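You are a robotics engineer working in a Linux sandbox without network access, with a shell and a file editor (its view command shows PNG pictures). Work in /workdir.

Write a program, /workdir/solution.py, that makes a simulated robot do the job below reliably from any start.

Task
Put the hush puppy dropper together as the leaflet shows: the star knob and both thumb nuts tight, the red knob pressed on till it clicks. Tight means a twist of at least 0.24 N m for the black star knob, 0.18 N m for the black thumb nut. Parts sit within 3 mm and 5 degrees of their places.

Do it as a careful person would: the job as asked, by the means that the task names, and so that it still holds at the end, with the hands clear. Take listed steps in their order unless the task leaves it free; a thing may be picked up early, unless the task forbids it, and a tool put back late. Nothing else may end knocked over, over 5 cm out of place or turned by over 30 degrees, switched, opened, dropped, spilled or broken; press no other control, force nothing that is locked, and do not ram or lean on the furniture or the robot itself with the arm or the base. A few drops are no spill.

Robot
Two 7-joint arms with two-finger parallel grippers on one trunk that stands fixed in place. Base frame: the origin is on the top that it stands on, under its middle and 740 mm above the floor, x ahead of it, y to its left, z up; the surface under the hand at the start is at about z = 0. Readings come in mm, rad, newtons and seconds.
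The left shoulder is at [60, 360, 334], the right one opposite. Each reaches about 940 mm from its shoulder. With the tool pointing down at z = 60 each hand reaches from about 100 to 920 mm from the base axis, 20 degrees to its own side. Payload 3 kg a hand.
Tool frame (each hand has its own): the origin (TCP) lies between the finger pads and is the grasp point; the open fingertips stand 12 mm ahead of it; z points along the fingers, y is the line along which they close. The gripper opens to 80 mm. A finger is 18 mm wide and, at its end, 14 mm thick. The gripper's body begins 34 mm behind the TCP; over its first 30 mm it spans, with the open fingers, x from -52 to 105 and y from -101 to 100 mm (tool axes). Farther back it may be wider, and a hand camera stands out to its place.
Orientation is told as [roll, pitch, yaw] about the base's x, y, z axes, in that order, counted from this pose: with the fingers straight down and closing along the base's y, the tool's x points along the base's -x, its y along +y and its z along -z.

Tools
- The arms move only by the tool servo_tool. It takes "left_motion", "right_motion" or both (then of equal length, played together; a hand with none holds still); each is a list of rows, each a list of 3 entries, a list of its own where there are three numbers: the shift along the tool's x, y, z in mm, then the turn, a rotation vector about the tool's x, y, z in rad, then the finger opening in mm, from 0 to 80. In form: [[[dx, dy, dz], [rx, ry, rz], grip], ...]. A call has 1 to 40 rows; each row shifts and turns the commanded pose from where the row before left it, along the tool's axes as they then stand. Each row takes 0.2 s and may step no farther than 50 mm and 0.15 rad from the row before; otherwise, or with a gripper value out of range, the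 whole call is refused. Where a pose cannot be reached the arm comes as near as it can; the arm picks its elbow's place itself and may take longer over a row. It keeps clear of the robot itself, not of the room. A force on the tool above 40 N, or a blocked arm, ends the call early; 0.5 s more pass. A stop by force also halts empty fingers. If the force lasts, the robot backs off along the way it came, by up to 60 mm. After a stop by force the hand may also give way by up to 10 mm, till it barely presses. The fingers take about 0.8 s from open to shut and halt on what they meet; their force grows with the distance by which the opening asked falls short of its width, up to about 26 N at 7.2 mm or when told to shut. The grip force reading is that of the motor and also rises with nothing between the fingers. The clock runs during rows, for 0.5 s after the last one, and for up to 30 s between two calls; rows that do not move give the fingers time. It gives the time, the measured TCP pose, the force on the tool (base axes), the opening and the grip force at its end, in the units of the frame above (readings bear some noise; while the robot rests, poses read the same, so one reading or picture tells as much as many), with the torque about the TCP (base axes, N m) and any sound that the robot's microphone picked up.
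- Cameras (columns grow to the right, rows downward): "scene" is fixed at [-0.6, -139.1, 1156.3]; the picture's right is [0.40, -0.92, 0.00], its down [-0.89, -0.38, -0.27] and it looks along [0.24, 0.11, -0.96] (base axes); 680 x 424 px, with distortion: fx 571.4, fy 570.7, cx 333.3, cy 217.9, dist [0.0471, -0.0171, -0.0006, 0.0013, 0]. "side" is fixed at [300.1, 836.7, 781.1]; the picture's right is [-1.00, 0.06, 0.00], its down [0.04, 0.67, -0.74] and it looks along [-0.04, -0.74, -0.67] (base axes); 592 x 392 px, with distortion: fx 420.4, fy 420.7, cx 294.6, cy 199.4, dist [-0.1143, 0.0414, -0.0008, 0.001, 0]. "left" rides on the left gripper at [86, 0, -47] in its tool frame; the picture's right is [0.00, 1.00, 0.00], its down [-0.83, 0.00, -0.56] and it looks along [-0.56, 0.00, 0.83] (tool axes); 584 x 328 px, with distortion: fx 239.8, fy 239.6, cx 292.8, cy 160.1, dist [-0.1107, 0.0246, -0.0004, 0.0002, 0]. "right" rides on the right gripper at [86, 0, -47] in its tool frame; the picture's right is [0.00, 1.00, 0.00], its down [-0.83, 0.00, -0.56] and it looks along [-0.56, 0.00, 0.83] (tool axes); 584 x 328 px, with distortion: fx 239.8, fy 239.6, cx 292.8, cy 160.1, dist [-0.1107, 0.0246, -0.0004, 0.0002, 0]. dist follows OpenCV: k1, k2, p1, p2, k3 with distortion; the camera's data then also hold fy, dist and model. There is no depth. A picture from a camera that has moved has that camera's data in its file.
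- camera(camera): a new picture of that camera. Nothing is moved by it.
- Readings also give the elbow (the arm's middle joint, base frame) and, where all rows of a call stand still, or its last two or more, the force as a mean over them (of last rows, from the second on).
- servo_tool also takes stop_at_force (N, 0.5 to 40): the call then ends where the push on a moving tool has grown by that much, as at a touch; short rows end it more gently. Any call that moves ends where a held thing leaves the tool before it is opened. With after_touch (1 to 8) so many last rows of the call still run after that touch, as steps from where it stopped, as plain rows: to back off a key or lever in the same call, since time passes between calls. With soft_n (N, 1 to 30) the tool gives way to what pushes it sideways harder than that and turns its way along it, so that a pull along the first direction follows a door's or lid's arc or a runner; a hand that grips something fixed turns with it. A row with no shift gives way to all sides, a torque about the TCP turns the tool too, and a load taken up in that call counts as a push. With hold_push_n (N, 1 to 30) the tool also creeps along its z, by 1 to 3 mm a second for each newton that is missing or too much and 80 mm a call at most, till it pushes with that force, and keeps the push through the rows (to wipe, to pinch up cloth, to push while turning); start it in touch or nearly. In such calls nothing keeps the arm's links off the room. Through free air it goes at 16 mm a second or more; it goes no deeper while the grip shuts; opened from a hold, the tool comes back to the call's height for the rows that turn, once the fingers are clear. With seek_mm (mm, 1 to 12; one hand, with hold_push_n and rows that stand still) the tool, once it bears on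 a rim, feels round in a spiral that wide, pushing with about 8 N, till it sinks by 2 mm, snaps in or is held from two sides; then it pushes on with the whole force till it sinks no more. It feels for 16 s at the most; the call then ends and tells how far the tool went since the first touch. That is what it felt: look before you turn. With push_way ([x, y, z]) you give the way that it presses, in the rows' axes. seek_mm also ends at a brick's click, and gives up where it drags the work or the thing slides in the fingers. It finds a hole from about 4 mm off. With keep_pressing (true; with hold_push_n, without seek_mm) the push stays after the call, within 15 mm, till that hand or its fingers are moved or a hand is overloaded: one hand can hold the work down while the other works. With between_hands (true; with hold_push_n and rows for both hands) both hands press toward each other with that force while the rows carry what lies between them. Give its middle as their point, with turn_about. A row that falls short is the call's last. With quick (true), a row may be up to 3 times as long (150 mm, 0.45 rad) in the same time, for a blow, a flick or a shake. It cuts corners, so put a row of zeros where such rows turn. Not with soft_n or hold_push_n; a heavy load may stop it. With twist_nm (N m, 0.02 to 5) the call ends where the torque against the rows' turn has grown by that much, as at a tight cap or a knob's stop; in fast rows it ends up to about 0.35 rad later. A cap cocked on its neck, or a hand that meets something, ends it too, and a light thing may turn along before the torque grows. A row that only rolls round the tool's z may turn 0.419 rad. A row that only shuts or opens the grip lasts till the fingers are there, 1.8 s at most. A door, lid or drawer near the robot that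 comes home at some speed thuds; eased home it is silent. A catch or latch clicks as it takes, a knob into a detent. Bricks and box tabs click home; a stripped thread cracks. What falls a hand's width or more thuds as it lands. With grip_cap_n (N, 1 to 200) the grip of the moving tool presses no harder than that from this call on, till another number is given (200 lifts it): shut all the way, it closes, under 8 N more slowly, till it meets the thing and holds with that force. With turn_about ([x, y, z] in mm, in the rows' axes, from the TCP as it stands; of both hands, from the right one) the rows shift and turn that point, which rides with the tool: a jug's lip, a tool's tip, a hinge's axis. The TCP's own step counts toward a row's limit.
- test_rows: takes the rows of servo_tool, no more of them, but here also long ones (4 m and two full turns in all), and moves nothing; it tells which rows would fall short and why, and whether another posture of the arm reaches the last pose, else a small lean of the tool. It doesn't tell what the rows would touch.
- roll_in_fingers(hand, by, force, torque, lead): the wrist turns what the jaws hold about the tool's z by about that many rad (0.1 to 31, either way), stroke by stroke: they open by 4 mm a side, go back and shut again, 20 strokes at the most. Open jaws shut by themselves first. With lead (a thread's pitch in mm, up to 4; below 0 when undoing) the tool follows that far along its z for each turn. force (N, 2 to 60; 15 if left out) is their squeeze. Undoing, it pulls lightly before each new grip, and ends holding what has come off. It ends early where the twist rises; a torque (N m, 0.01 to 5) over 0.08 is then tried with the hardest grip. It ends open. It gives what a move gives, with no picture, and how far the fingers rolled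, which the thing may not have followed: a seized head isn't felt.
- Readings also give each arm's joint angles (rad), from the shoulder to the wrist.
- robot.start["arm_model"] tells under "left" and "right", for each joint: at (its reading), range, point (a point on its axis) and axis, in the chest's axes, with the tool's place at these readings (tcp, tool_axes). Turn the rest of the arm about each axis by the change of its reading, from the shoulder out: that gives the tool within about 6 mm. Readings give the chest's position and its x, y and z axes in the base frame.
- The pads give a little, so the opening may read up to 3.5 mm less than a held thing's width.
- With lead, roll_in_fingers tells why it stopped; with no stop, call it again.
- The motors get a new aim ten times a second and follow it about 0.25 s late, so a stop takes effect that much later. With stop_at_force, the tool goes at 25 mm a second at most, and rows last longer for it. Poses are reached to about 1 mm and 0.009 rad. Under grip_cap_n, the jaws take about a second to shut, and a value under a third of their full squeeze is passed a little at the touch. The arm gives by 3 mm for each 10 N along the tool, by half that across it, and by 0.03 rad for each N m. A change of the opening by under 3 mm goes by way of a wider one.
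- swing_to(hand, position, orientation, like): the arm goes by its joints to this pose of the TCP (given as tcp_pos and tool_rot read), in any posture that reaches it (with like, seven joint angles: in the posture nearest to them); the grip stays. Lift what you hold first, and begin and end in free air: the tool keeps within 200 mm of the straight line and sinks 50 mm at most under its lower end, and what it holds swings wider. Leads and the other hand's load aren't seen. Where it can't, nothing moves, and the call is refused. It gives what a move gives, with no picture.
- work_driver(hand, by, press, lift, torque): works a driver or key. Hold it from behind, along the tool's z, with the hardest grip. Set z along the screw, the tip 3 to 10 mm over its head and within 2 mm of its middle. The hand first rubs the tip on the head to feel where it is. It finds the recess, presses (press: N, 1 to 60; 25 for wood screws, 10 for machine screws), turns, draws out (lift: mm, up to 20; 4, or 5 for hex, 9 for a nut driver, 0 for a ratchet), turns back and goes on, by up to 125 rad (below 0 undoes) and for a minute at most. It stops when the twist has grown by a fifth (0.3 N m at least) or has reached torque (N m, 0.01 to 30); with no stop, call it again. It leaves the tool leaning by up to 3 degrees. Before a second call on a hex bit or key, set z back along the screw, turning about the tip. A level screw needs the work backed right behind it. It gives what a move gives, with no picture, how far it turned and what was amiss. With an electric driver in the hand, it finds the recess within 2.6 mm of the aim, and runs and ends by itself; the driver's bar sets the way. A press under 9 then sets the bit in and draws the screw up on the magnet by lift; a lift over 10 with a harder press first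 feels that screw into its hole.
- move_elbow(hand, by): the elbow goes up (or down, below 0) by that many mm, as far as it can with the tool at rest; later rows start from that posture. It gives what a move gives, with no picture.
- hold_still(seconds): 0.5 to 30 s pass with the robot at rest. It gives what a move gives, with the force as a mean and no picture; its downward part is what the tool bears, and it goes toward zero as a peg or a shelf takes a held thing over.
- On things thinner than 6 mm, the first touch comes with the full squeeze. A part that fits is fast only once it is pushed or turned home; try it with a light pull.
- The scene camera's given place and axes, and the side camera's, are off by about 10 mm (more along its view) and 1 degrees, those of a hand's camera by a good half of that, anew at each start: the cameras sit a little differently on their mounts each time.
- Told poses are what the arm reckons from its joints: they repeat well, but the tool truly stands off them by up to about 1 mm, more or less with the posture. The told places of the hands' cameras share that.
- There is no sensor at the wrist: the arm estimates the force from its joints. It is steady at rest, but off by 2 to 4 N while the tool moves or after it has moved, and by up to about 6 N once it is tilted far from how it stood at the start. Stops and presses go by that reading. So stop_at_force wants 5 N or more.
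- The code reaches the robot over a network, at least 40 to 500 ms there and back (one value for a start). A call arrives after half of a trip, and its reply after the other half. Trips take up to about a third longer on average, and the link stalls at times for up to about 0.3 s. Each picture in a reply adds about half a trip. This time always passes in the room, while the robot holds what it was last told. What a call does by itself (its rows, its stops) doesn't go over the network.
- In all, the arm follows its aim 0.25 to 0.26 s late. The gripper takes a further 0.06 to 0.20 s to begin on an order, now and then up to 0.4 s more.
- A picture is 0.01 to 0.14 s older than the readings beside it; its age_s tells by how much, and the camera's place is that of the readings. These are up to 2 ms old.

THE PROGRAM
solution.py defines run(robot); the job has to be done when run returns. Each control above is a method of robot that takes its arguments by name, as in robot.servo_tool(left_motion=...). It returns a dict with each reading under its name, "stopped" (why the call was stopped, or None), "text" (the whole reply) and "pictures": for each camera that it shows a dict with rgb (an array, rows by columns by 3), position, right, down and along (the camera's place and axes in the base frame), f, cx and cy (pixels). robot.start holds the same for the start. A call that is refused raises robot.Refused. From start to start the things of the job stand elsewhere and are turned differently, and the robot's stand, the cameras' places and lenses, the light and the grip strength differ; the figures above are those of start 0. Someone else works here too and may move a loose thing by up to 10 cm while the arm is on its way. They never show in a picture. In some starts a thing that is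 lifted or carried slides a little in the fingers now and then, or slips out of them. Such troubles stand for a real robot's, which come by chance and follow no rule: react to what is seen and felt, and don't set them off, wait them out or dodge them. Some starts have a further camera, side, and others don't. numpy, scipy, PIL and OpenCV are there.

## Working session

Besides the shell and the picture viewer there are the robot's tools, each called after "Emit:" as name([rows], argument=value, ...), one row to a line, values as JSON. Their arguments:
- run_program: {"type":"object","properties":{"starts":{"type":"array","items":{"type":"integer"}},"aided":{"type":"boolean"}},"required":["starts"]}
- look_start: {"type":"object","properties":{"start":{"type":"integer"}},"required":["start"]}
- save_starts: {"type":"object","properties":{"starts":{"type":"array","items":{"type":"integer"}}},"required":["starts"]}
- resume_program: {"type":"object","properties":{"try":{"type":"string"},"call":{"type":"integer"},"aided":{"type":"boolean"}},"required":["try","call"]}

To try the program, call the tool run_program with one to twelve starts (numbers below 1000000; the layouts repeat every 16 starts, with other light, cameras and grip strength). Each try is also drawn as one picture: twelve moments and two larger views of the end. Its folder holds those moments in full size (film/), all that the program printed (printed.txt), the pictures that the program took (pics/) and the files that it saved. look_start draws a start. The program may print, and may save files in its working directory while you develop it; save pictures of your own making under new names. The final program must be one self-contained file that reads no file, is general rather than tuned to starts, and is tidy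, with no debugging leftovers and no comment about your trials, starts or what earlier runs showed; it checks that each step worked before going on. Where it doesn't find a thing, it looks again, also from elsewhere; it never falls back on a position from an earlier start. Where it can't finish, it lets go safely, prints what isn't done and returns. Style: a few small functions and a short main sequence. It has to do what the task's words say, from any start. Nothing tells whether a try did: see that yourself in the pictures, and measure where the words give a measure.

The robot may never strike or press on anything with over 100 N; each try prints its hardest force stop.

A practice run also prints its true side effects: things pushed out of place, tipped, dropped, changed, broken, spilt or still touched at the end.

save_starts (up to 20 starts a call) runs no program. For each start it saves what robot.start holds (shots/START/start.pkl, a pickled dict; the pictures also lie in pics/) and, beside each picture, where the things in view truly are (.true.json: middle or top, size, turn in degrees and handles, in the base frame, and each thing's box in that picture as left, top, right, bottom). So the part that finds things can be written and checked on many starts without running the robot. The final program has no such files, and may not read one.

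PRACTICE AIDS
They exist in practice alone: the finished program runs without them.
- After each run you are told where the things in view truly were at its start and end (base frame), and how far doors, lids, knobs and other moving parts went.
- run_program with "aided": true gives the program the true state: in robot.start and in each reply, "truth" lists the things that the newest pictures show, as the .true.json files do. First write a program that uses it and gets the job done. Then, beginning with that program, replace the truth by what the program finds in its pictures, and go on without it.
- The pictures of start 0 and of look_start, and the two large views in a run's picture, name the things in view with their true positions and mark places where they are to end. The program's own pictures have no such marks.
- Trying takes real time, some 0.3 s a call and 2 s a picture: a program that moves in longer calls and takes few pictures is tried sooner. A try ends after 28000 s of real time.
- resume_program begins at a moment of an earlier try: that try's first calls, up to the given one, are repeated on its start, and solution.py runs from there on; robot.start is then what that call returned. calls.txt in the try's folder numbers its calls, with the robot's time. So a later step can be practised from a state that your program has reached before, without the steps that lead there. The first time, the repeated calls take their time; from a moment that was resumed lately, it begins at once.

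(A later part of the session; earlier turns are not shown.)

Emit:
run_program(starts=[148,149,150,152,157,159,163,169,171,174])

```text
start 148: the program ran to its end; ended at 2043 s after 1397 calls; force stops 0; side effects: none; picture: runs/032_start148/film.png
truly, at the start (base frame, mm): dropper stand middle [380.0, 200.0, 59.0], turned -90.0 degrees; white drip cup middle [392.0, -104.0, 21.0], turned 13.0 degrees; hopper arm middle [417.0, 371.0, 30.0], turned -114.0 degrees; white nozzle middle [211.0, 165.0, 28.0], turned 144.0 degrees; red sealing ring middle [360.0, -30.0, 19.0], turned -90.0 degrees; batter hopper middle [375.0, 556.0, 60.0], turned 143.0 degrees; valve plunger middle [445.0, 50.0, 72.0], turned -90.0 degrees; valve spring middle [461.0, -188.0, 9.0], turned 3.0 degrees; teal bridge middle [310.0, -35.0, 21.0], turned -90.0 degrees; black star knob middle [329.0, -210.0, 14.0], turned -47.0 degrees; black thumb nut middle [143.0, 232.0, 7.0], turned -73.0 degrees; black thumb nut middle [318.0, 100.0, 10.0], turned -124.0 degrees; red lift knob middle [140.0, 79.0, 19.0], turned -49.0 degrees; dropper leaflet middle [600.0, -65.0, 133.0], turned -90.0 degrees; yellow parts board middle [401.0, 437.0, 4.0], turned -87.0 degrees; yellow peg board middle [350.0, -35.0, 14.0], turned -90.0 degrees
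truly, at the end (base frame, mm): dropper stand middle [380.0, 201.0, 59.0], turned -90.0 degrees; white drip cup middle [345.0, 201.0, 29.0], turned -171.0 degrees; hopper arm middle [395.0, 201.0, 110.0], turned -89.0 degrees; white nozzle middle [346.0, 200.0, 98.0], turned 130.0 degrees; red sealing ring middle [345.0, 200.0, 115.0], turned -136.0 degrees; batter hopper middle [346.0, 201.0, 169.0], turned 91.0 degrees; valve plunger middle [346.0, 201.0, 168.0], turned -104.0 degrees; valve spring middle [347.0, 201.0, 180.0], turned 94.0 degrees; teal bridge middle [346.0, 201.0, 202.0], turned -89.0 degrees; black star knob middle [450.0, 201.0, 118.0], turned -93.0 degrees; black thumb nut middle [345.0, 270.0, 214.0], turned -61.0 degrees; black thumb nut middle [347.0, 132.0, 214.0], turned -85.0 degrees; red lift knob middle [346.0, 201.0, 239.0], turned -135.0 degrees; red napkin middle [296.0, -390.0, 26.0], its own corners [[309.0, -397.0, 14.0], [371.0, -443.0, 14.0], [275.0, -378.0, 43.0], [189.0, -328.0, 1.0]], 30% lying open; yellow t-shirt middle [311.0, 808.0, 41.0], its own corners (two of the hem, then the upper outer ends) [[231.0, 820.0, 6.0], [315.0, 835.0, 5.0], [332.0, 707.0, 5.0], [257.0, 884.0, 6.0]], the middle of its top edge [394.0, 739.0, 6.0], 16% lying open; white linen tray middle [400.0, -412.0, 13.0], turned 0.0 degrees
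Setback with the ring: the ring slipped out of the fingers
The dropper is assembled.

start 149: the program ran to its end; ended at 1744 s after 1208 calls; force stops 0; side effects: none; picture: runs/032_start149/film.png
truly, at the start (base frame, mm): dropper stand middle [322.0, 78.0, 59.0], turned 88.0 degrees; white drip cup middle [224.0, -307.0, 13.0], turned -92.0 degrees; hopper arm middle [342.0, 274.0, 30.0], turned -89.0 degrees; white nozzle middle [186.0, -175.0, 28.0], turned 173.0 degrees; red sealing ring middle [360.0, -130.0, 19.0], turned -90.0 degrees; batter hopper middle [319.0, 428.0, 60.0], turned 142.0 degrees; valve plunger middle [445.0, -50.0, 72.0], turned -90.0 degrees; valve spring middle [467.0, 138.0, 16.0], turned -47.0 degrees; teal bridge middle [310.0, -135.0, 21.0], turned -90.0 degrees; black star knob middle [369.0, 185.0, 14.0], turned -108.0 degrees; black thumb nut middle [397.0, -345.0, 7.0], turned -18.0 degrees; black thumb nut middle [181.0, -24.0, 7.0], turned 150.0 degrees; red lift knob middle [178.0, -83.0, 19.0], turned 42.0 degrees; dropper leaflet middle [620.0, -154.0, 133.0], turned -90.0 degrees; yellow parts board middle [382.0, 334.0, 4.0], turned -89.0 degrees; blue napkin middle [480.0, -493.0, 25.0], its own corners [[474.0, -531.0, 5.0], [546.0, -548.0, 11.0], [532.0, -532.0, 34.0], [450.0, -432.0, 5.0]], 23% lying open
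truly, at the end (base frame, mm): dropper stand middle [322.0, 78.0, 59.0], turned 89.0 degrees; white drip cup middle [357.0, 77.0, 29.0], turned -78.0 degrees; hopper arm middle [308.0, 79.0, 110.0], turned 89.0 degrees; white nozzle middle [357.0, 78.0, 98.0], turned -101.0 degrees; red sealing ring middle [357.0, 78.0, 115.0], turned 2.0 degrees; batter hopper middle [357.0, 78.0, 169.0], turned 89.0 degrees; valve plunger middle [356.0, 78.0, 168.0], turned -113.0 degrees; valve spring middle [357.0, 77.0, 180.0], turned -70.0 degrees; teal bridge middle [357.0, 77.0, 202.0], turned -91.0 degrees; black star knob middle [252.0, 79.0, 118.0], turned 163.0 degrees; black thumb nut middle [356.0, 9.0, 214.0], turned -138.0 degrees; black thumb nut middle [358.0, 147.0, 214.0], turned 19.0 degrees; red lift knob middle [356.0, 78.0, 239.0], turned 30.0 degrees; yellow t-shirt middle [311.0, 708.0, 41.0], its own corners (two of the hem, then the upper outer ends) [[231.0, 720.0, 6.0], [315.0, 735.0, 5.0], [332.0, 607.0, 5.0], [257.0, 784.0, 6.0]], the middle of its top edge [394.0, 639.0, 6.0], 16% lying open; red napkin middle [296.0, -490.0, 26.0], its own corners [[309.0, -497.0, 14.0], [371.0, -543.0, 14.0], [275.0, -478.0, 43.0], [189.0, -428.0, 1.0]], 30% lying open; blue laundry basket middle [400.0, 700.0, 35.0], turned -90.0 degrees
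Setback with the ring: the fingers missed the ring
The dropper is assembled.

start 150: the program ran to its end; ended at 1916 s after 1252 calls; force stops 0; side effects: none; picture: runs/032_start150/film.png
truly, at the start (base frame, mm): dropper stand middle [384.0, 200.0, 59.0], turned -98.0 degrees; white drip cup middle [446.0, -213.0, 13.0], turned -92.0 degrees; hopper arm middle [421.0, 345.0, 30.0], turned 89.0 degrees; white nozzle middle [106.0, -34.0, 28.0], turned -103.0 degrees; red sealing ring middle [360.0, -30.0, 19.0], turned -90.0 degrees; batter hopper middle [421.0, 506.0, 60.0], turned -43.0 degrees; valve plunger middle [445.0, 50.0, 72.0], turned -90.0 degrees; valve spring middle [114.0, 85.0, 16.0], turned -24.0 degrees; teal bridge middle [310.0, -35.0, 21.0], turned -90.0 degrees; black star knob middle [437.0, -101.0, 22.0], turned -141.0 degrees; black thumb nut middle [188.0, 285.0, 7.0], turned 119.0 degrees; black thumb nut middle [207.0, 187.0, 7.0], turned -58.0 degrees; red lift knob middle [324.0, -223.0, 19.0], turned -111.0 degrees; dropper leaflet middle [613.0, -43.0, 133.0], turned -92.0 degrees; blue napkin middle [480.0, -393.0, 25.0], its own corners [[474.0, -431.0, 5.0], [546.0, -448.0, 11.0], [532.0, -432.0, 34.0], [450.0, -332.0, 5.0]], 23% lying open; white linen tray middle [400.0, -412.0, 13.0], turned 0.0 degrees
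truly, at the end (base frame, mm): dropper stand middle [384.0, 200.0, 59.0], turned -98.0 degrees; white drip cup middle [349.0, 205.0, 29.0], turned -40.0 degrees; hopper arm middle [399.0, 198.0, 110.0], turned -98.0 degrees; white nozzle middle [351.0, 204.0, 98.0], turned -162.0 degrees; red sealing ring middle [351.0, 205.0, 115.0], turned -129.0 degrees; batter hopper middle [351.0, 205.0, 169.0], turned -98.0 degrees; valve plunger middle [351.0, 205.0, 168.0], turned -104.0 degrees; valve spring middle [350.0, 206.0, 180.0], turned -40.0 degrees; teal bridge middle [350.0, 205.0, 202.0], turned -98.0 degrees; black star knob middle [454.0, 191.0, 118.0], turned -108.0 degrees; black thumb nut middle [342.0, 137.0, 214.0], turned 161.0 degrees; black thumb nut middle [360.0, 274.0, 214.0], turned 45.0 degrees; red lift knob middle [351.0, 205.0, 239.0], turned 165.0 degrees; red napkin middle [296.0, -390.0, 26.0], its own corners [[309.0, -397.0, 14.0], [371.0, -443.0, 14.0], [275.0, -378.0, 43.0], [189.0, -328.0, 1.0]], 30% lying open; yellow t-shirt middle [311.0, 808.0, 41.0], its own corners (two of the hem, then the upper outer ends) [[231.0, 820.0, 6.0], [315.0, 835.0, 5.0], [332.0, 707.0, 5.0], [257.0, 884.0, 6.0]], the middle of its top edge [394.0, 739.0, 6.0], 16% lying open; white linen tray middle [400.0, -412.0, 13.0], turned 0.0 degrees
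Setback with the spring: the fingers missed the spring
The dropper is assembled.

start 152: the program ran to its end; ended at 2182 s after 1543 calls; force stops 0; side effects: none; picture: runs/032_start152/film.png
truly, at the start (base frame, mm): dropper stand middle [180.0, 103.0, 59.0], turned 91.0 degrees; white drip cup middle [331.0, -314.0, 13.0], turned 112.0 degrees; hopper arm middle [312.0, 275.0, 30.0], turned 78.0 degrees; white nozzle middle [405.0, 107.0, 28.0], turned -22.0 degrees; red sealing ring middle [360.0, -130.0, 19.0], turned -90.0 degrees; batter hopper middle [371.0, 456.0, 60.0], turned -163.0 degrees; valve plunger middle [445.0, -50.0, 72.0], turned -90.0 degrees; valve spring middle [455.0, 40.0, 16.0], turned 115.0 degrees; teal bridge middle [310.0, -135.0, 21.0], turned -90.0 degrees; black star knob middle [249.0, -92.0, 22.0], turned 20.0 degrees; black thumb nut middle [147.0, -100.0, 7.0], turned 115.0 degrees; black thumb nut middle [189.0, -196.0, 7.0], turned 176.0 degrees; red lift knob middle [122.0, -210.0, 19.0], turned -40.0 degrees; dropper leaflet middle [601.0, -144.0, 133.0], turned -92.0 degrees; blue napkin middle [480.0, -493.0, 25.0], its own corners [[474.0, -531.0, 5.0], [546.0, -548.0, 11.0], [532.0, -532.0, 34.0], [450.0, -432.0, 5.0]], 23% lying open; yellow peg board middle [350.0, -135.0, 14.0], turned -90.0 degrees
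truly, at the end (base frame, mm): dropper stand middle [180.0, 103.0, 59.0], turned 91.0 degrees; white drip cup middle [215.0, 104.0, 29.0], turned 49.0 degrees; hopper arm middle [166.0, 103.0, 110.0], turned 92.0 degrees; white nozzle middle [215.0, 105.0, 98.0], turned -47.0 degrees; red sealing ring middle [216.0, 105.0, 115.0], turned 13.0 degrees; batter hopper middle [215.0, 105.0, 169.0], turned 92.0 degrees; valve plunger middle [215.0, 105.0, 168.0], turned -80.0 degrees; valve spring middle [215.0, 105.0, 180.0], turned -148.0 degrees; teal bridge middle [215.0, 104.0, 202.0], turned -89.0 degrees; black star knob middle [110.0, 102.0, 118.0], turned 20.0 degrees; black thumb nut middle [217.0, 36.0, 214.0], turned 110.0 degrees; black thumb nut middle [212.0, 174.0, 214.0], turned 97.0 degrees; red lift knob middle [215.0, 105.0, 239.0], turned -144.0 degrees; yellow t-shirt middle [311.0, 708.0, 41.0], its own corners (two of the hem, then the upper outer ends) [[231.0, 720.0, 6.0], [315.0, 735.0, 5.0], [332.0, 607.0, 5.0], [257.0, 784.0, 6.0]], the middle of its top edge [394.0, 639.0, 6.0], 16% lying open; red napkin middle [296.0, -490.0, 26.0], its own corners [[309.0, -497.0, 14.0], [371.0, -543.0, 14.0], [275.0, -478.0, 43.0], [189.0, -428.0, 1.0]], 30% lying open; blue laundry basket middle [400.0, 700.0, 35.0], turned -90.0 degrees
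Setback with the ring: the ring slipped out of the fingers
Setback with the plunger: the plunger slipped out of the fingers
The dropper is assembled.

start 157: the program ran to its end; ended at 2139 s after 1228 calls; force stops 0; side effects: none; picture: runs/032_start157/film.png
truly, at the start (base frame, mm): dropper stand middle [368.0, 169.0, 59.0], turned -93.0 degrees; white drip cup middle [330.0, -283.0, 13.0], turned -173.0 degrees; hopper arm middle [362.0, 319.0, 30.0], turned 81.0 degrees; white nozzle middle [184.0, 207.0, 28.0], turned -149.0 degrees; red sealing ring middle [360.0, -80.0, 19.0], turned -90.0 degrees; batter hopper middle [337.0, 503.0, 60.0], turned -82.0 degrees; valve plunger middle [445.0, 0.0, 72.0], turned -90.0 degrees; valve spring middle [231.0, -173.0, 24.0], turned 177.0 degrees; teal bridge middle [310.0, -85.0, 21.0], turned -90.0 degrees; black star knob middle [279.0, 65.0, 16.0], turned -54.0 degrees; black thumb nut middle [333.0, 38.0, 15.0], turned -15.0 degrees; black thumb nut middle [166.0, -120.0, 7.0], turned 109.0 degrees; red lift knob middle [432.0, 62.0, 19.0], turned -62.0 degrees; dropper leaflet middle [614.0, -76.0, 133.0], turned -91.0 degrees; yellow parts board middle [354.0, 393.0, 4.0], turned -95.0 degrees; yellow peg board middle [350.0, -85.0, 14.0], turned -90.0 degrees
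truly, at the end (base frame, mm): dropper stand middle [368.0, 169.0, 59.0], turned -92.0 degrees; white drip cup middle [333.0, 171.0, 29.0], turned -55.0 degrees; hopper arm middle [383.0, 168.0, 110.0], turned -92.0 degrees; white nozzle middle [335.0, 170.0, 98.0], turned 113.0 degrees; red sealing ring middle [335.0, 170.0, 115.0], turned -163.0 degrees; batter hopper middle [334.0, 170.0, 169.0], turned -94.0 degrees; valve plunger middle [334.0, 171.0, 168.0], turned -77.0 degrees; valve spring middle [335.0, 170.0, 180.0], turned 78.0 degrees; teal bridge middle [334.0, 171.0, 202.0], turned -94.0 degrees; black star knob middle [438.0, 166.0, 118.0], turned 47.0 degrees; black thumb nut middle [339.0, 239.0, 214.0], turned -1.0 degrees; black thumb nut middle [329.0, 102.0, 214.0], turned -31.0 degrees; red lift knob middle [334.0, 171.0, 239.0], turned -18.0 degrees; yellow t-shirt middle [311.0, 758.0, 41.0], its own corners (two of the hem, then the upper outer ends) [[230.0, 770.0, 6.0], [315.0, 785.0, 5.0], [332.0, 658.0, 5.0], [257.0, 834.0, 6.0]], the middle of its top edge [394.0, 690.0, 6.0], 16% lying open; red napkin middle [296.0, -439.0, 26.0], its own corners [[309.0, -447.0, 14.0], [371.0, -493.0, 14.0], [275.0, -427.0, 43.0], [189.0, -378.0, 1.0]], 30% lying open; blue napkin middle [480.0, -442.0, 25.0], its own corners [[474.0, -480.0, 5.0], [546.0, -497.0, 11.0], [532.0, -481.0, 34.0], [450.0, -382.0, 5.0]], 23% lying open
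The dropper is assembled.

start 159: the program ran to its end; ended at 1734 s after 1203 calls; force stops 0; side effects: none; picture: runs/032_start159/film.png
truly, at the start (base frame, mm): dropper stand middle [380.0, -13.0, 59.0], turned -83.0 degrees; white drip cup middle [377.0, -426.0, 13.0], turned -28.0 degrees; hopper arm middle [199.0, 159.0, 30.0], turned 68.0 degrees; white nozzle middle [226.0, -460.0, 27.0], turned 135.0 degrees; red sealing ring middle [360.0, -230.0, 19.0], turned -90.0 degrees; batter hopper middle [315.0, 324.0, 60.0], turned -12.0 degrees; valve plunger middle [445.0, -150.0, 72.0], turned -90.0 degrees; valve spring middle [246.0, -285.0, 24.0], turned 89.0 degrees; teal bridge middle [310.0, -235.0, 21.0], turned -90.0 degrees; black star knob middle [168.0, 37.0, 14.0], turned 153.0 degrees; black thumb nut middle [157.0, -230.0, 7.0], turned 34.0 degrees; black thumb nut middle [373.0, -297.0, 15.0], turned 24.0 degrees; red lift knob middle [153.0, -74.0, 19.0], turned -178.0 degrees; dropper leaflet middle [606.0, -262.0, 133.0], turned -93.0 degrees; yellow peg board middle [350.0, -235.0, 14.0], turned -90.0 degrees; blue napkin middle [480.0, -593.0, 24.0], its own corners [[474.0, -631.0, 5.0], [546.0, -648.0, 10.0], [532.0, -632.0, 34.0], [450.0, -532.0, 5.0]], 23% lying open
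truly, at the end (base frame, mm): dropper stand middle [380.0, -14.0, 59.0], turned -84.0 degrees; white drip cup middle [346.0, -17.0, 29.0], turned 100.0 degrees; hopper arm middle [394.0, -12.0, 110.0], turned -83.0 degrees; white nozzle middle [345.0, -19.0, 98.0], turned -9.0 degrees; red sealing ring middle [345.0, -19.0, 115.0], turned 6.0 degrees; batter hopper middle [345.0, -18.0, 169.0], turned -85.0 degrees; valve plunger middle [344.0, -19.0, 168.0], turned 171.0 degrees; valve spring middle [344.0, -19.0, 180.0], turned 79.0 degrees; teal bridge middle [345.0, -18.0, 202.0], turned -84.0 degrees; black star knob middle [450.0, -6.0, 118.0], turned 54.0 degrees; black thumb nut middle [339.0, 51.0, 214.0], turned -67.0 degrees; black thumb nut middle [352.0, -87.0, 214.0], turned -4.0 degrees; red lift knob middle [344.0, -19.0, 239.0], turned -156.0 degrees; yellow t-shirt middle [311.0, 608.0, 41.0], its own corners (two of the hem, then the upper outer ends) [[230.0, 620.0, 6.0], [315.0, 635.0, 5.0], [332.0, 508.0, 5.0], [257.0, 684.0, 6.0]], the middle of its top edge [394.0, 540.0, 6.0], 16% lying open; blue laundry basket middle [400.0, 600.0, 35.0], turned -90.0 degrees; green t-shirt middle [501.0, 585.0, 42.0], its own corners (two of the hem, then the upper outer ends) [[528.0, 541.0, 5.0], [491.0, 580.0, 5.0], [528.0, 696.0, 5.0], [535.0, 615.0, 5.0]], the middle of its top edge [513.0, 608.0, 75.0], 16% lying open
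The dropper is assembled.

start 163: the program ran to its end; ended at 1622 s after 1188 calls; force stops 0; side effects: none; picture: runs/032_start163/film.png
truly, at the start (base frame, mm): dropper stand middle [380.0, 200.0, 59.0], turned -90.0 degrees; white drip cup middle [375.0, 83.0, 21.0], turned -26.0 degrees; hopper arm middle [309.0, 375.0, 30.0], turned -90.0 degrees; white nozzle middle [245.0, 279.0, 28.0], turned 164.0 degrees; red sealing ring middle [360.0, -30.0, 19.0], turned -90.0 degrees; batter hopper middle [299.0, 557.0, 60.0], turned -74.0 degrees; valve plunger middle [445.0, 50.0, 72.0], turned -90.0 degrees; valve spring middle [152.0, 103.0, 16.0], turned -72.0 degrees; teal bridge middle [310.0, -35.0, 21.0], turned -90.0 degrees; black star knob middle [293.0, -239.0, 14.0], turned 77.0 degrees; black thumb nut middle [397.0, -224.0, 7.0], turned 72.0 degrees; black thumb nut middle [103.0, 4.0, 7.0], turned 36.0 degrees; red lift knob middle [162.0, 15.0, 19.0], turned -66.0 degrees; dropper leaflet middle [601.0, -35.0, 133.0], turned -91.0 degrees; yellow parts board middle [350.0, 435.0, 4.0], turned -90.0 degrees; yellow peg board middle [350.0, -35.0, 14.0], turned -90.0 degrees
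truly, at the end (base frame, mm): dropper stand middle [380.0, 200.0, 59.0], turned -90.0 degrees; white drip cup middle [346.0, 202.0, 29.0], turned -37.0 degrees; hopper arm middle [395.0, 200.0, 110.0], turned -90.0 degrees; white nozzle middle [346.0, 200.0, 98.0], turned 87.0 degrees; red sealing ring middle [347.0, 199.0, 115.0], turned -36.0 degrees; batter hopper middle [347.0, 200.0, 169.0], turned -90.0 degrees; valve plunger middle [346.0, 200.0, 168.0], turned -101.0 degrees; valve spring middle [347.0, 199.0, 180.0], turned 169.0 degrees; teal bridge middle [346.0, 200.0, 202.0], turned -90.0 degrees; black star knob middle [450.0, 201.0, 118.0], turned -19.0 degrees; black thumb nut middle [346.0, 131.0, 214.0], turned -92.0 degrees; black thumb nut middle [347.0, 269.0, 214.0], turned 35.0 degrees; red lift knob middle [346.0, 200.0, 239.0], turned -143.0 degrees; red napkin middle [296.0, -390.0, 26.0], its own corners [[309.0, -397.0, 14.0], [371.0, -443.0, 14.0], [275.0, -378.0, 43.0], [189.0, -328.0, 1.0]], 30% lying open; yellow t-shirt middle [311.0, 808.0, 41.0], its own corners (two of the hem, then the upper outer ends) [[231.0, 820.0, 6.0], [315.0, 835.0, 5.0], [332.0, 707.0, 5.0], [257.0, 884.0, 6.0]], the middle of its top edge [394.0, 739.0, 6.0], 16% lying open; white linen tray middle [400.0, -412.0, 13.0], turned 0.0 degrees
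The dropper is assembled.

start 169: the program ran to its end; ended at 1826 s after 1297 calls; force stops 0; side effects: none; picture: runs/032_start169/film.png
truly, at the start (base frame, mm): dropper stand middle [386.0, 208.0, 59.0], turned -91.0 degrees; white drip cup middle [422.0, -103.0, 21.0], turned -178.0 degrees; hopper arm middle [408.0, 368.0, 30.0], turned 77.0 degrees; white nozzle middle [463.0, -208.0, 28.0], turned 65.0 degrees; red sealing ring middle [360.0, -30.0, 19.0], turned -90.0 degrees; batter hopper middle [284.0, 618.0, 46.0], turned 179.0 degrees; valve plunger middle [445.0, 50.0, 72.0], turned -90.0 degrees; valve spring middle [190.0, -207.0, 16.0], turned 86.0 degrees; teal bridge middle [310.0, -35.0, 21.0], turned -90.0 degrees; black star knob middle [243.0, 245.0, 14.0], turned -128.0 degrees; black thumb nut middle [187.0, 303.0, 7.0], turned -90.0 degrees; black thumb nut middle [200.0, 132.0, 7.0], turned -154.0 degrees; red lift knob middle [248.0, -231.0, 19.0], turned 109.0 degrees; dropper leaflet middle [615.0, -44.0, 133.0], turned -90.0 degrees; yellow parts board middle [377.0, 437.0, 4.0], turned -87.0 degrees; blue napkin middle [480.0, -393.0, 25.0], its own corners [[474.0, -431.0, 5.0], [546.0, -448.0, 11.0], [532.0, -432.0, 34.0], [450.0, -332.0, 5.0]], 23% lying open
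truly, at the end (base frame, mm): dropper stand middle [386.0, 208.0, 59.0], turned -91.0 degrees; white drip cup middle [350.0, 209.0, 29.0], turned -120.0 degrees; hopper arm middle [399.0, 208.0, 110.0], turned -90.0 degrees; white nozzle middle [351.0, 208.0, 98.0], turned 149.0 degrees; red sealing ring middle [351.0, 209.0, 115.0], turned -158.0 degrees; batter hopper middle [350.0, 209.0, 169.0], turned -91.0 degrees; valve plunger middle [351.0, 208.0, 168.0], turned -84.0 degrees; valve spring middle [350.0, 209.0, 180.0], turned 32.0 degrees; teal bridge middle [350.0, 209.0, 202.0], turned -91.0 degrees; black star knob middle [456.0, 208.0, 118.0], turned 113.0 degrees; black thumb nut middle [349.0, 140.0, 214.0], turned -2.0 degrees; black thumb nut middle [352.0, 278.0, 214.0], turned 155.0 degrees; red lift knob middle [351.0, 208.0, 239.0], turned 47.0 degrees; red napkin middle [296.0, -390.0, 26.0], its own corners [[309.0, -397.0, 14.0], [371.0, -443.0, 14.0], [275.0, -378.0, 43.0], [189.0, -328.0, 1.0]], 30% lying open; yellow t-shirt middle [310.0, 809.0, 39.0], its own corners (two of the hem, then the upper outer ends) [[230.0, 821.0, 6.0], [315.0, 836.0, 5.0], [330.0, 709.0, 5.0], [257.0, 886.0, 6.0]], the middle of its top edge [394.0, 740.0, 6.0], 16% lying open; white linen tray middle [400.0, -412.0, 13.0], turned 0.0 degrees
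Setback with the hopper: the fingers met something on their way to the hopper
The dropper is assembled.

start 171: the program ran to its end; ended at 1829 s after 1350 calls; force stops 1, the hardest at 40 N; side effects: none; picture: runs/032_start171/film.png
truly, at the start (base frame, mm): dropper stand middle [374.0, 145.0, 59.0], turned -91.0 degrees; white drip cup middle [226.0, 32.0, 21.0], turned 167.0 degrees; hopper arm middle [259.0, 311.0, 30.0], turned -94.0 degrees; white nozzle middle [128.0, -179.0, 28.0], turned 107.0 degrees; red sealing ring middle [360.0, -80.0, 19.0], turned -90.0 degrees; batter hopper middle [453.0, 319.0, 60.0], turned 87.0 degrees; valve plunger middle [445.0, 0.0, 72.0], turned -90.0 degrees; valve spring middle [95.0, 27.0, 16.0], turned 0.0 degrees; teal bridge middle [310.0, -85.0, 21.0], turned -90.0 degrees; black star knob middle [421.0, -72.0, 22.0], turned 10.0 degrees; black thumb nut middle [346.0, -278.0, 7.0], turned -175.0 degrees; black thumb nut middle [137.0, -261.0, 7.0], turned 137.0 degrees; red lift knob middle [277.0, -205.0, 27.0], turned 96.0 degrees; dropper leaflet middle [608.0, -72.0, 133.0], turned -92.0 degrees; blue napkin middle [480.0, -443.0, 25.0], its own corners [[474.0, -481.0, 5.0], [546.0, -498.0, 11.0], [532.0, -482.0, 34.0], [450.0, -382.0, 5.0]], 23% lying open; yellow peg board middle [350.0, -85.0, 14.0], turned -90.0 degrees
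truly, at the end (base frame, mm): dropper stand middle [375.0, 145.0, 59.0], turned -91.0 degrees; white drip cup middle [339.0, 146.0, 29.0], turned -45.0 degrees; hopper arm middle [389.0, 146.0, 110.0], turned -92.0 degrees; white nozzle middle [340.0, 147.0, 98.0], turned 16.0 degrees; red sealing ring middle [339.0, 147.0, 115.0], turned -94.0 degrees; batter hopper middle [340.0, 148.0, 168.0], turned 89.0 degrees; valve plunger middle [340.0, 147.0, 168.0], turned -73.0 degrees; valve spring middle [339.0, 146.0, 180.0], turned -9.0 degrees; teal bridge middle [340.0, 148.0, 202.0], turned -91.0 degrees; black star knob middle [445.0, 144.0, 118.0], turned 144.0 degrees; black thumb nut middle [342.0, 217.0, 214.0], turned 52.0 degrees; black thumb nut middle [137.0, -261.0, 7.0], turned 137.0 degrees; red lift knob middle [278.0, -205.0, 27.0], turned 96.0 degrees; red napkin middle [296.0, -440.0, 26.0], its own corners [[309.0, -447.0, 14.0], [371.0, -493.0, 14.0], [275.0, -428.0, 43.0], [189.0, -378.0, 1.0]], 30% lying open; blue napkin middle [480.0, -443.0, 25.0], its own corners [[474.0, -481.0, 5.0], [546.0, -498.0, 11.0], [532.0, -482.0, 34.0], [450.0, -382.0, 5.0]], 23% lying open; white linen tray middle [400.0, -462.0, 13.0], turned 0.0 degrees
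Setback with the thumb nut: the thumb nut is out of reach
Setback with the thumb nut: the thumb nut is out of reach
Setback with the thumb nut: the thumb nut is out of reach
Setback with the thumb nut: the thumb nut is out of reach
Setback with the thumb nut: the thumb nut is out of reach
Setback with the thumb nut: the thumb nut is out of reach
Setback with the thumb nut: the thumb nut is out of reach
Setback with the thumb nut: the thumb nut is out of reach
Setback with the thumb nut: the thumb nut is out of reach
Setback with the thumb nut: the thumb nut is out of reach
Setback with the thumb nut: the thumb nut is out of reach
Setback with the thumb nut: the thumb nut is out of reach
Setback with the thumb nut: the thumb nut is out of reach
Setback with the thumb nut: the thumb nut is out of reach
Setback with the thumb nut: the thumb nut is out of reach
Setback with the thumb nut: the thumb nut is out of reach
Stopped, as the thumb nut could not be fitted. Not done: thumb nut, red knob.

start 174: the program ran to its end; ended at 1922 s after 1397 calls; force stops 0; side effects: none; picture: runs/032_start174/film.png
truly, at the start (base frame, mm): dropper stand middle [375.0, 203.0, 59.0], turned -101.0 degrees; white drip cup middle [336.0, -185.0, 17.0], turned 73.0 degrees; hopper arm middle [309.0, 375.0, 30.0], turned -90.0 degrees; white nozzle middle [364.0, -107.0, 36.0], turned -178.0 degrees; red sealing ring middle [360.0, -30.0, 19.0], turned -90.0 degrees; batter hopper middle [397.0, 558.0, 60.0], turned 14.0 degrees; valve plunger middle [445.0, 50.0, 72.0], turned -90.0 degrees; valve spring middle [170.0, 82.0, 16.0], turned 98.0 degrees; teal bridge middle [310.0, -35.0, 21.0], turned -90.0 degrees; black star knob middle [228.0,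 127.0, 14.0], turned -118.0 degrees; black thumb nut middle [208.0, 274.0, 7.0], turned -146.0 degrees; black thumb nut middle [417.0, -177.0, 7.0], turned 41.0 degrees; red lift knob middle [218.0, -218.0, 19.0], turned 152.0 degrees; yellow parts board middle [350.0, 435.0, 4.0], turned -90.0 degrees; dropper leaflet middle [611.0, -48.0, 133.0], turned -89.0 degrees; blue napkin middle [480.0, -393.0, 25.0], its own corners [[474.0, -431.0, 5.0], [546.0, -448.0, 11.0], [532.0, -432.0, 34.0], [450.0, -332.0, 5.0]], 23% lying open
truly, at the end (base frame, mm): dropper stand middle [375.0, 203.0, 59.0], turned -101.0 degrees; white drip cup middle [341.0, 210.0, 29.0], turned 151.0 degrees; hopper arm middle [390.0, 201.0, 110.0], turned -101.0 degrees; white nozzle middle [342.0, 210.0, 98.0], turned -121.0 degrees; red sealing ring middle [342.0, 210.0, 115.0], turned 152.0 degrees; batter hopper middle [342.0, 211.0, 169.0], turned 78.0 degrees; valve plunger middle [341.0, 210.0, 168.0], turned -105.0 degrees; valve spring middle [340.0, 210.0, 180.0], turned 83.0 degrees; teal bridge middle [342.0, 210.0, 202.0], turned -102.0 degrees; black star knob middle [444.0, 190.0, 118.0], turned 178.0 degrees; black thumb nut middle [328.0, 143.0, 214.0], turned -167.0 degrees; black thumb nut middle [356.0, 278.0, 214.0], turned 37.0 degrees; red lift knob middle [341.0, 210.0, 239.0], turned 84.0 degrees; red napkin middle [296.0, -390.0, 26.0], its own corners [[309.0, -397.0, 14.0], [371.0, -443.0, 14.0], [275.0, -378.0, 43.0], [189.0, -328.0, 1.0]], 30% lying open; yellow t-shirt middle [311.0, 808.0, 41.0], its own corners (two of the hem, then the upper outer ends) [[231.0, 820.0, 6.0], [315.0, 835.0, 5.0], [332.0, 707.0, 5.0], [257.0, 884.0, 6.0]], the middle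 of its top edge [394.0, 739.0, 6.0], 16% lying open; white linen tray middle [400.0, -412.0, 13.0], turned 0.0 degrees
Setback with the arm: the arm is out of reach
Setback with the thumb nut: the thumb nut slipped out of the fingers
The dropper is assembled.
```

```bash
cd /workdir && ls runs/032_start171 && cat runs/032_start171/printed.txt | head -5 && wc -l runs/032_start171/calls.txt && grep -n "test_rows" runs/032_start171/calls.txt | awk -F: '{print $1}' | awk 'NR>1 && $1==p+1 {c++; if (c==6) print "run of 7 ends at line", $1} NR>1 && $1!=p+1 {c=0} {p=$1}'; sed -n 1,3p runs/032_start171/calls.txt | cut -c1-300; ls runs/032_start171/pics | tail -8; cat dev/ct.py; cat dev/t100.py; cat dev/t102.py; cat build.sh; cat dev/x_opt.py; ls src
```

```text
calls.txt
film
film.png
pics
printed.txt
solution.py
Setback with the thumb nut: the thumb nut is out of reach
Setback with the thumb nut: the thumb nut is out of reach
Setback with the thumb nut: the thumb nut is out of reach
Setback with the thumb nut: the thumb nut is out of reach
Setback with the thumb nut: the thumb nut is out of reach
1349 runs/032_start171/calls.txt
run of 7 ends at line 944
run of 7 ends at line 993
run of 7 ends at line 1068
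run of 7 ends at line 1122
run of 7 ends at line 1176
run of 7 ends at line 1321
run of 7 ends at line 1344
1 0.9 s servo_tool
2 1.3 s test_rows
3 4.4 s servo_tool
988_left.json
988_left.png
992_left.json
992_left.png
996_left.json
996_left.png
999_left.json
999_left.png
import sys
run,lo,hi=sys.argv[1],int(sys.argv[2]),int(sys.argv[3])
import glob
fs=sorted(int(f.split('/')[-1].split('_')[0]) for f in glob.glob(f'/workdir/runs/{run}/pics/*.png') if '/000_' not in f)
L=[l.split() for l in open(f'/workdir/runs/{run}/calls.txt')]
fs=fs[-sum(l[3]=='camera' for l in L):]
t0=0;out=[];pic=0
for l in L:
    n,t,name=int(l[0]),float(l[1]),l[3]
    if name=='camera': pic=fs.pop(0)
    if lo<=pic<=hi: out.append(f"[{pic}]" if name=='camera' else f"sw{n}" if name=='swing_to' else f"{t-t0:.1f}" if name=='servo_tool' else 't' if name=='test_rows' else '')
    t0=t
print(' '.join(o for o in out if o))
__name__='x'
exec(open('/workdir/dev/state.py').read())
run='028_start99'
def fromfinal(run,i,lo,hi,like='027_start58'):
    w=fromck(like,0); w.room.__init__(); w.step=STEPS[i]; V0=finalviews(run,0,130)[:15]; V=finalviews(run,lo,hi)
    fn=f'/workdir/runs/{run}/state{hi}.pkl'
    if not os.path.exists(fn):
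        w.step=STEPS[0]; w.find_missing(V0); w.add_pegs(); w.room.chart(V0); w.step=STEPS[i]
        w.room.seated=built(V,i,w.room.seated[0].pose); w.room.loose=[p for p in w.room.loose if p.kind in [s.kind for s in STEPS[i+1:]]]
        w.room.chart(V)
        pickle.dump({k:[(p.kind,p.pose) for p in v] if isinstance(v,list) else v for k,v in vars(w.room).items()},open(fn,'wb'))
    for k,v in pickle.load(open(fn,'rb')).items(): setattr(w.room,k,[Part(*p) for p in v] if isinstance(v,list) else v)
    return w,V
w,V=fromfinal(run,4,730,840)
t=time.time(); w.find_missing(V); print(time.time()-t)
p=w.room.loose[-1]; print(p.kind,p.centre,p.pose[:3,2])
plan=w.planner.choose(p,w.seat(STEPS[4],15),[]); print(desc(plan.pose@plan.grasp),(plan.pose@plan.grasp)[:3,:3])
why(w,p,2)
exec(open('/workdir/dev/lib.py').read())
run,lo,hi=sys.argv[1],int(sys.argv[2]),int(sys.argv[3])
V=finalviews(run,lo,hi); ims=[]
for v in V[:30]:
    im=cv2.resize(v.rgb,(350,197),interpolation=cv2.INTER_AREA); cv2.putText(im,f"{v.call}{v.side[0]} {v.tool[:3,3].round()}",(3,15),0,.5,(0,255,0),1); ims.append(im)
mont(ims,5,'a')
#!/bin/bash
# ./build.sh -> final (dev lines stripped); ./build.sh dev [extra files] -> with harness
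cd /workdir
if [ "$1" = dev ]; then shift; cat src/*.py "$@" dev/truth.py dev/spy.py > solution.py; else cat src/*.py | grep -v '# dev$' > solution.py; fi
python3 -c "import ast;ast.parse(open('solution.py').read())"; wc -l solution.py
LIMIT = 3000
10_head.py
20_shapes.py
30_views.py
40_find.py
50_arm.py
60_plan.py
70_work.py
```

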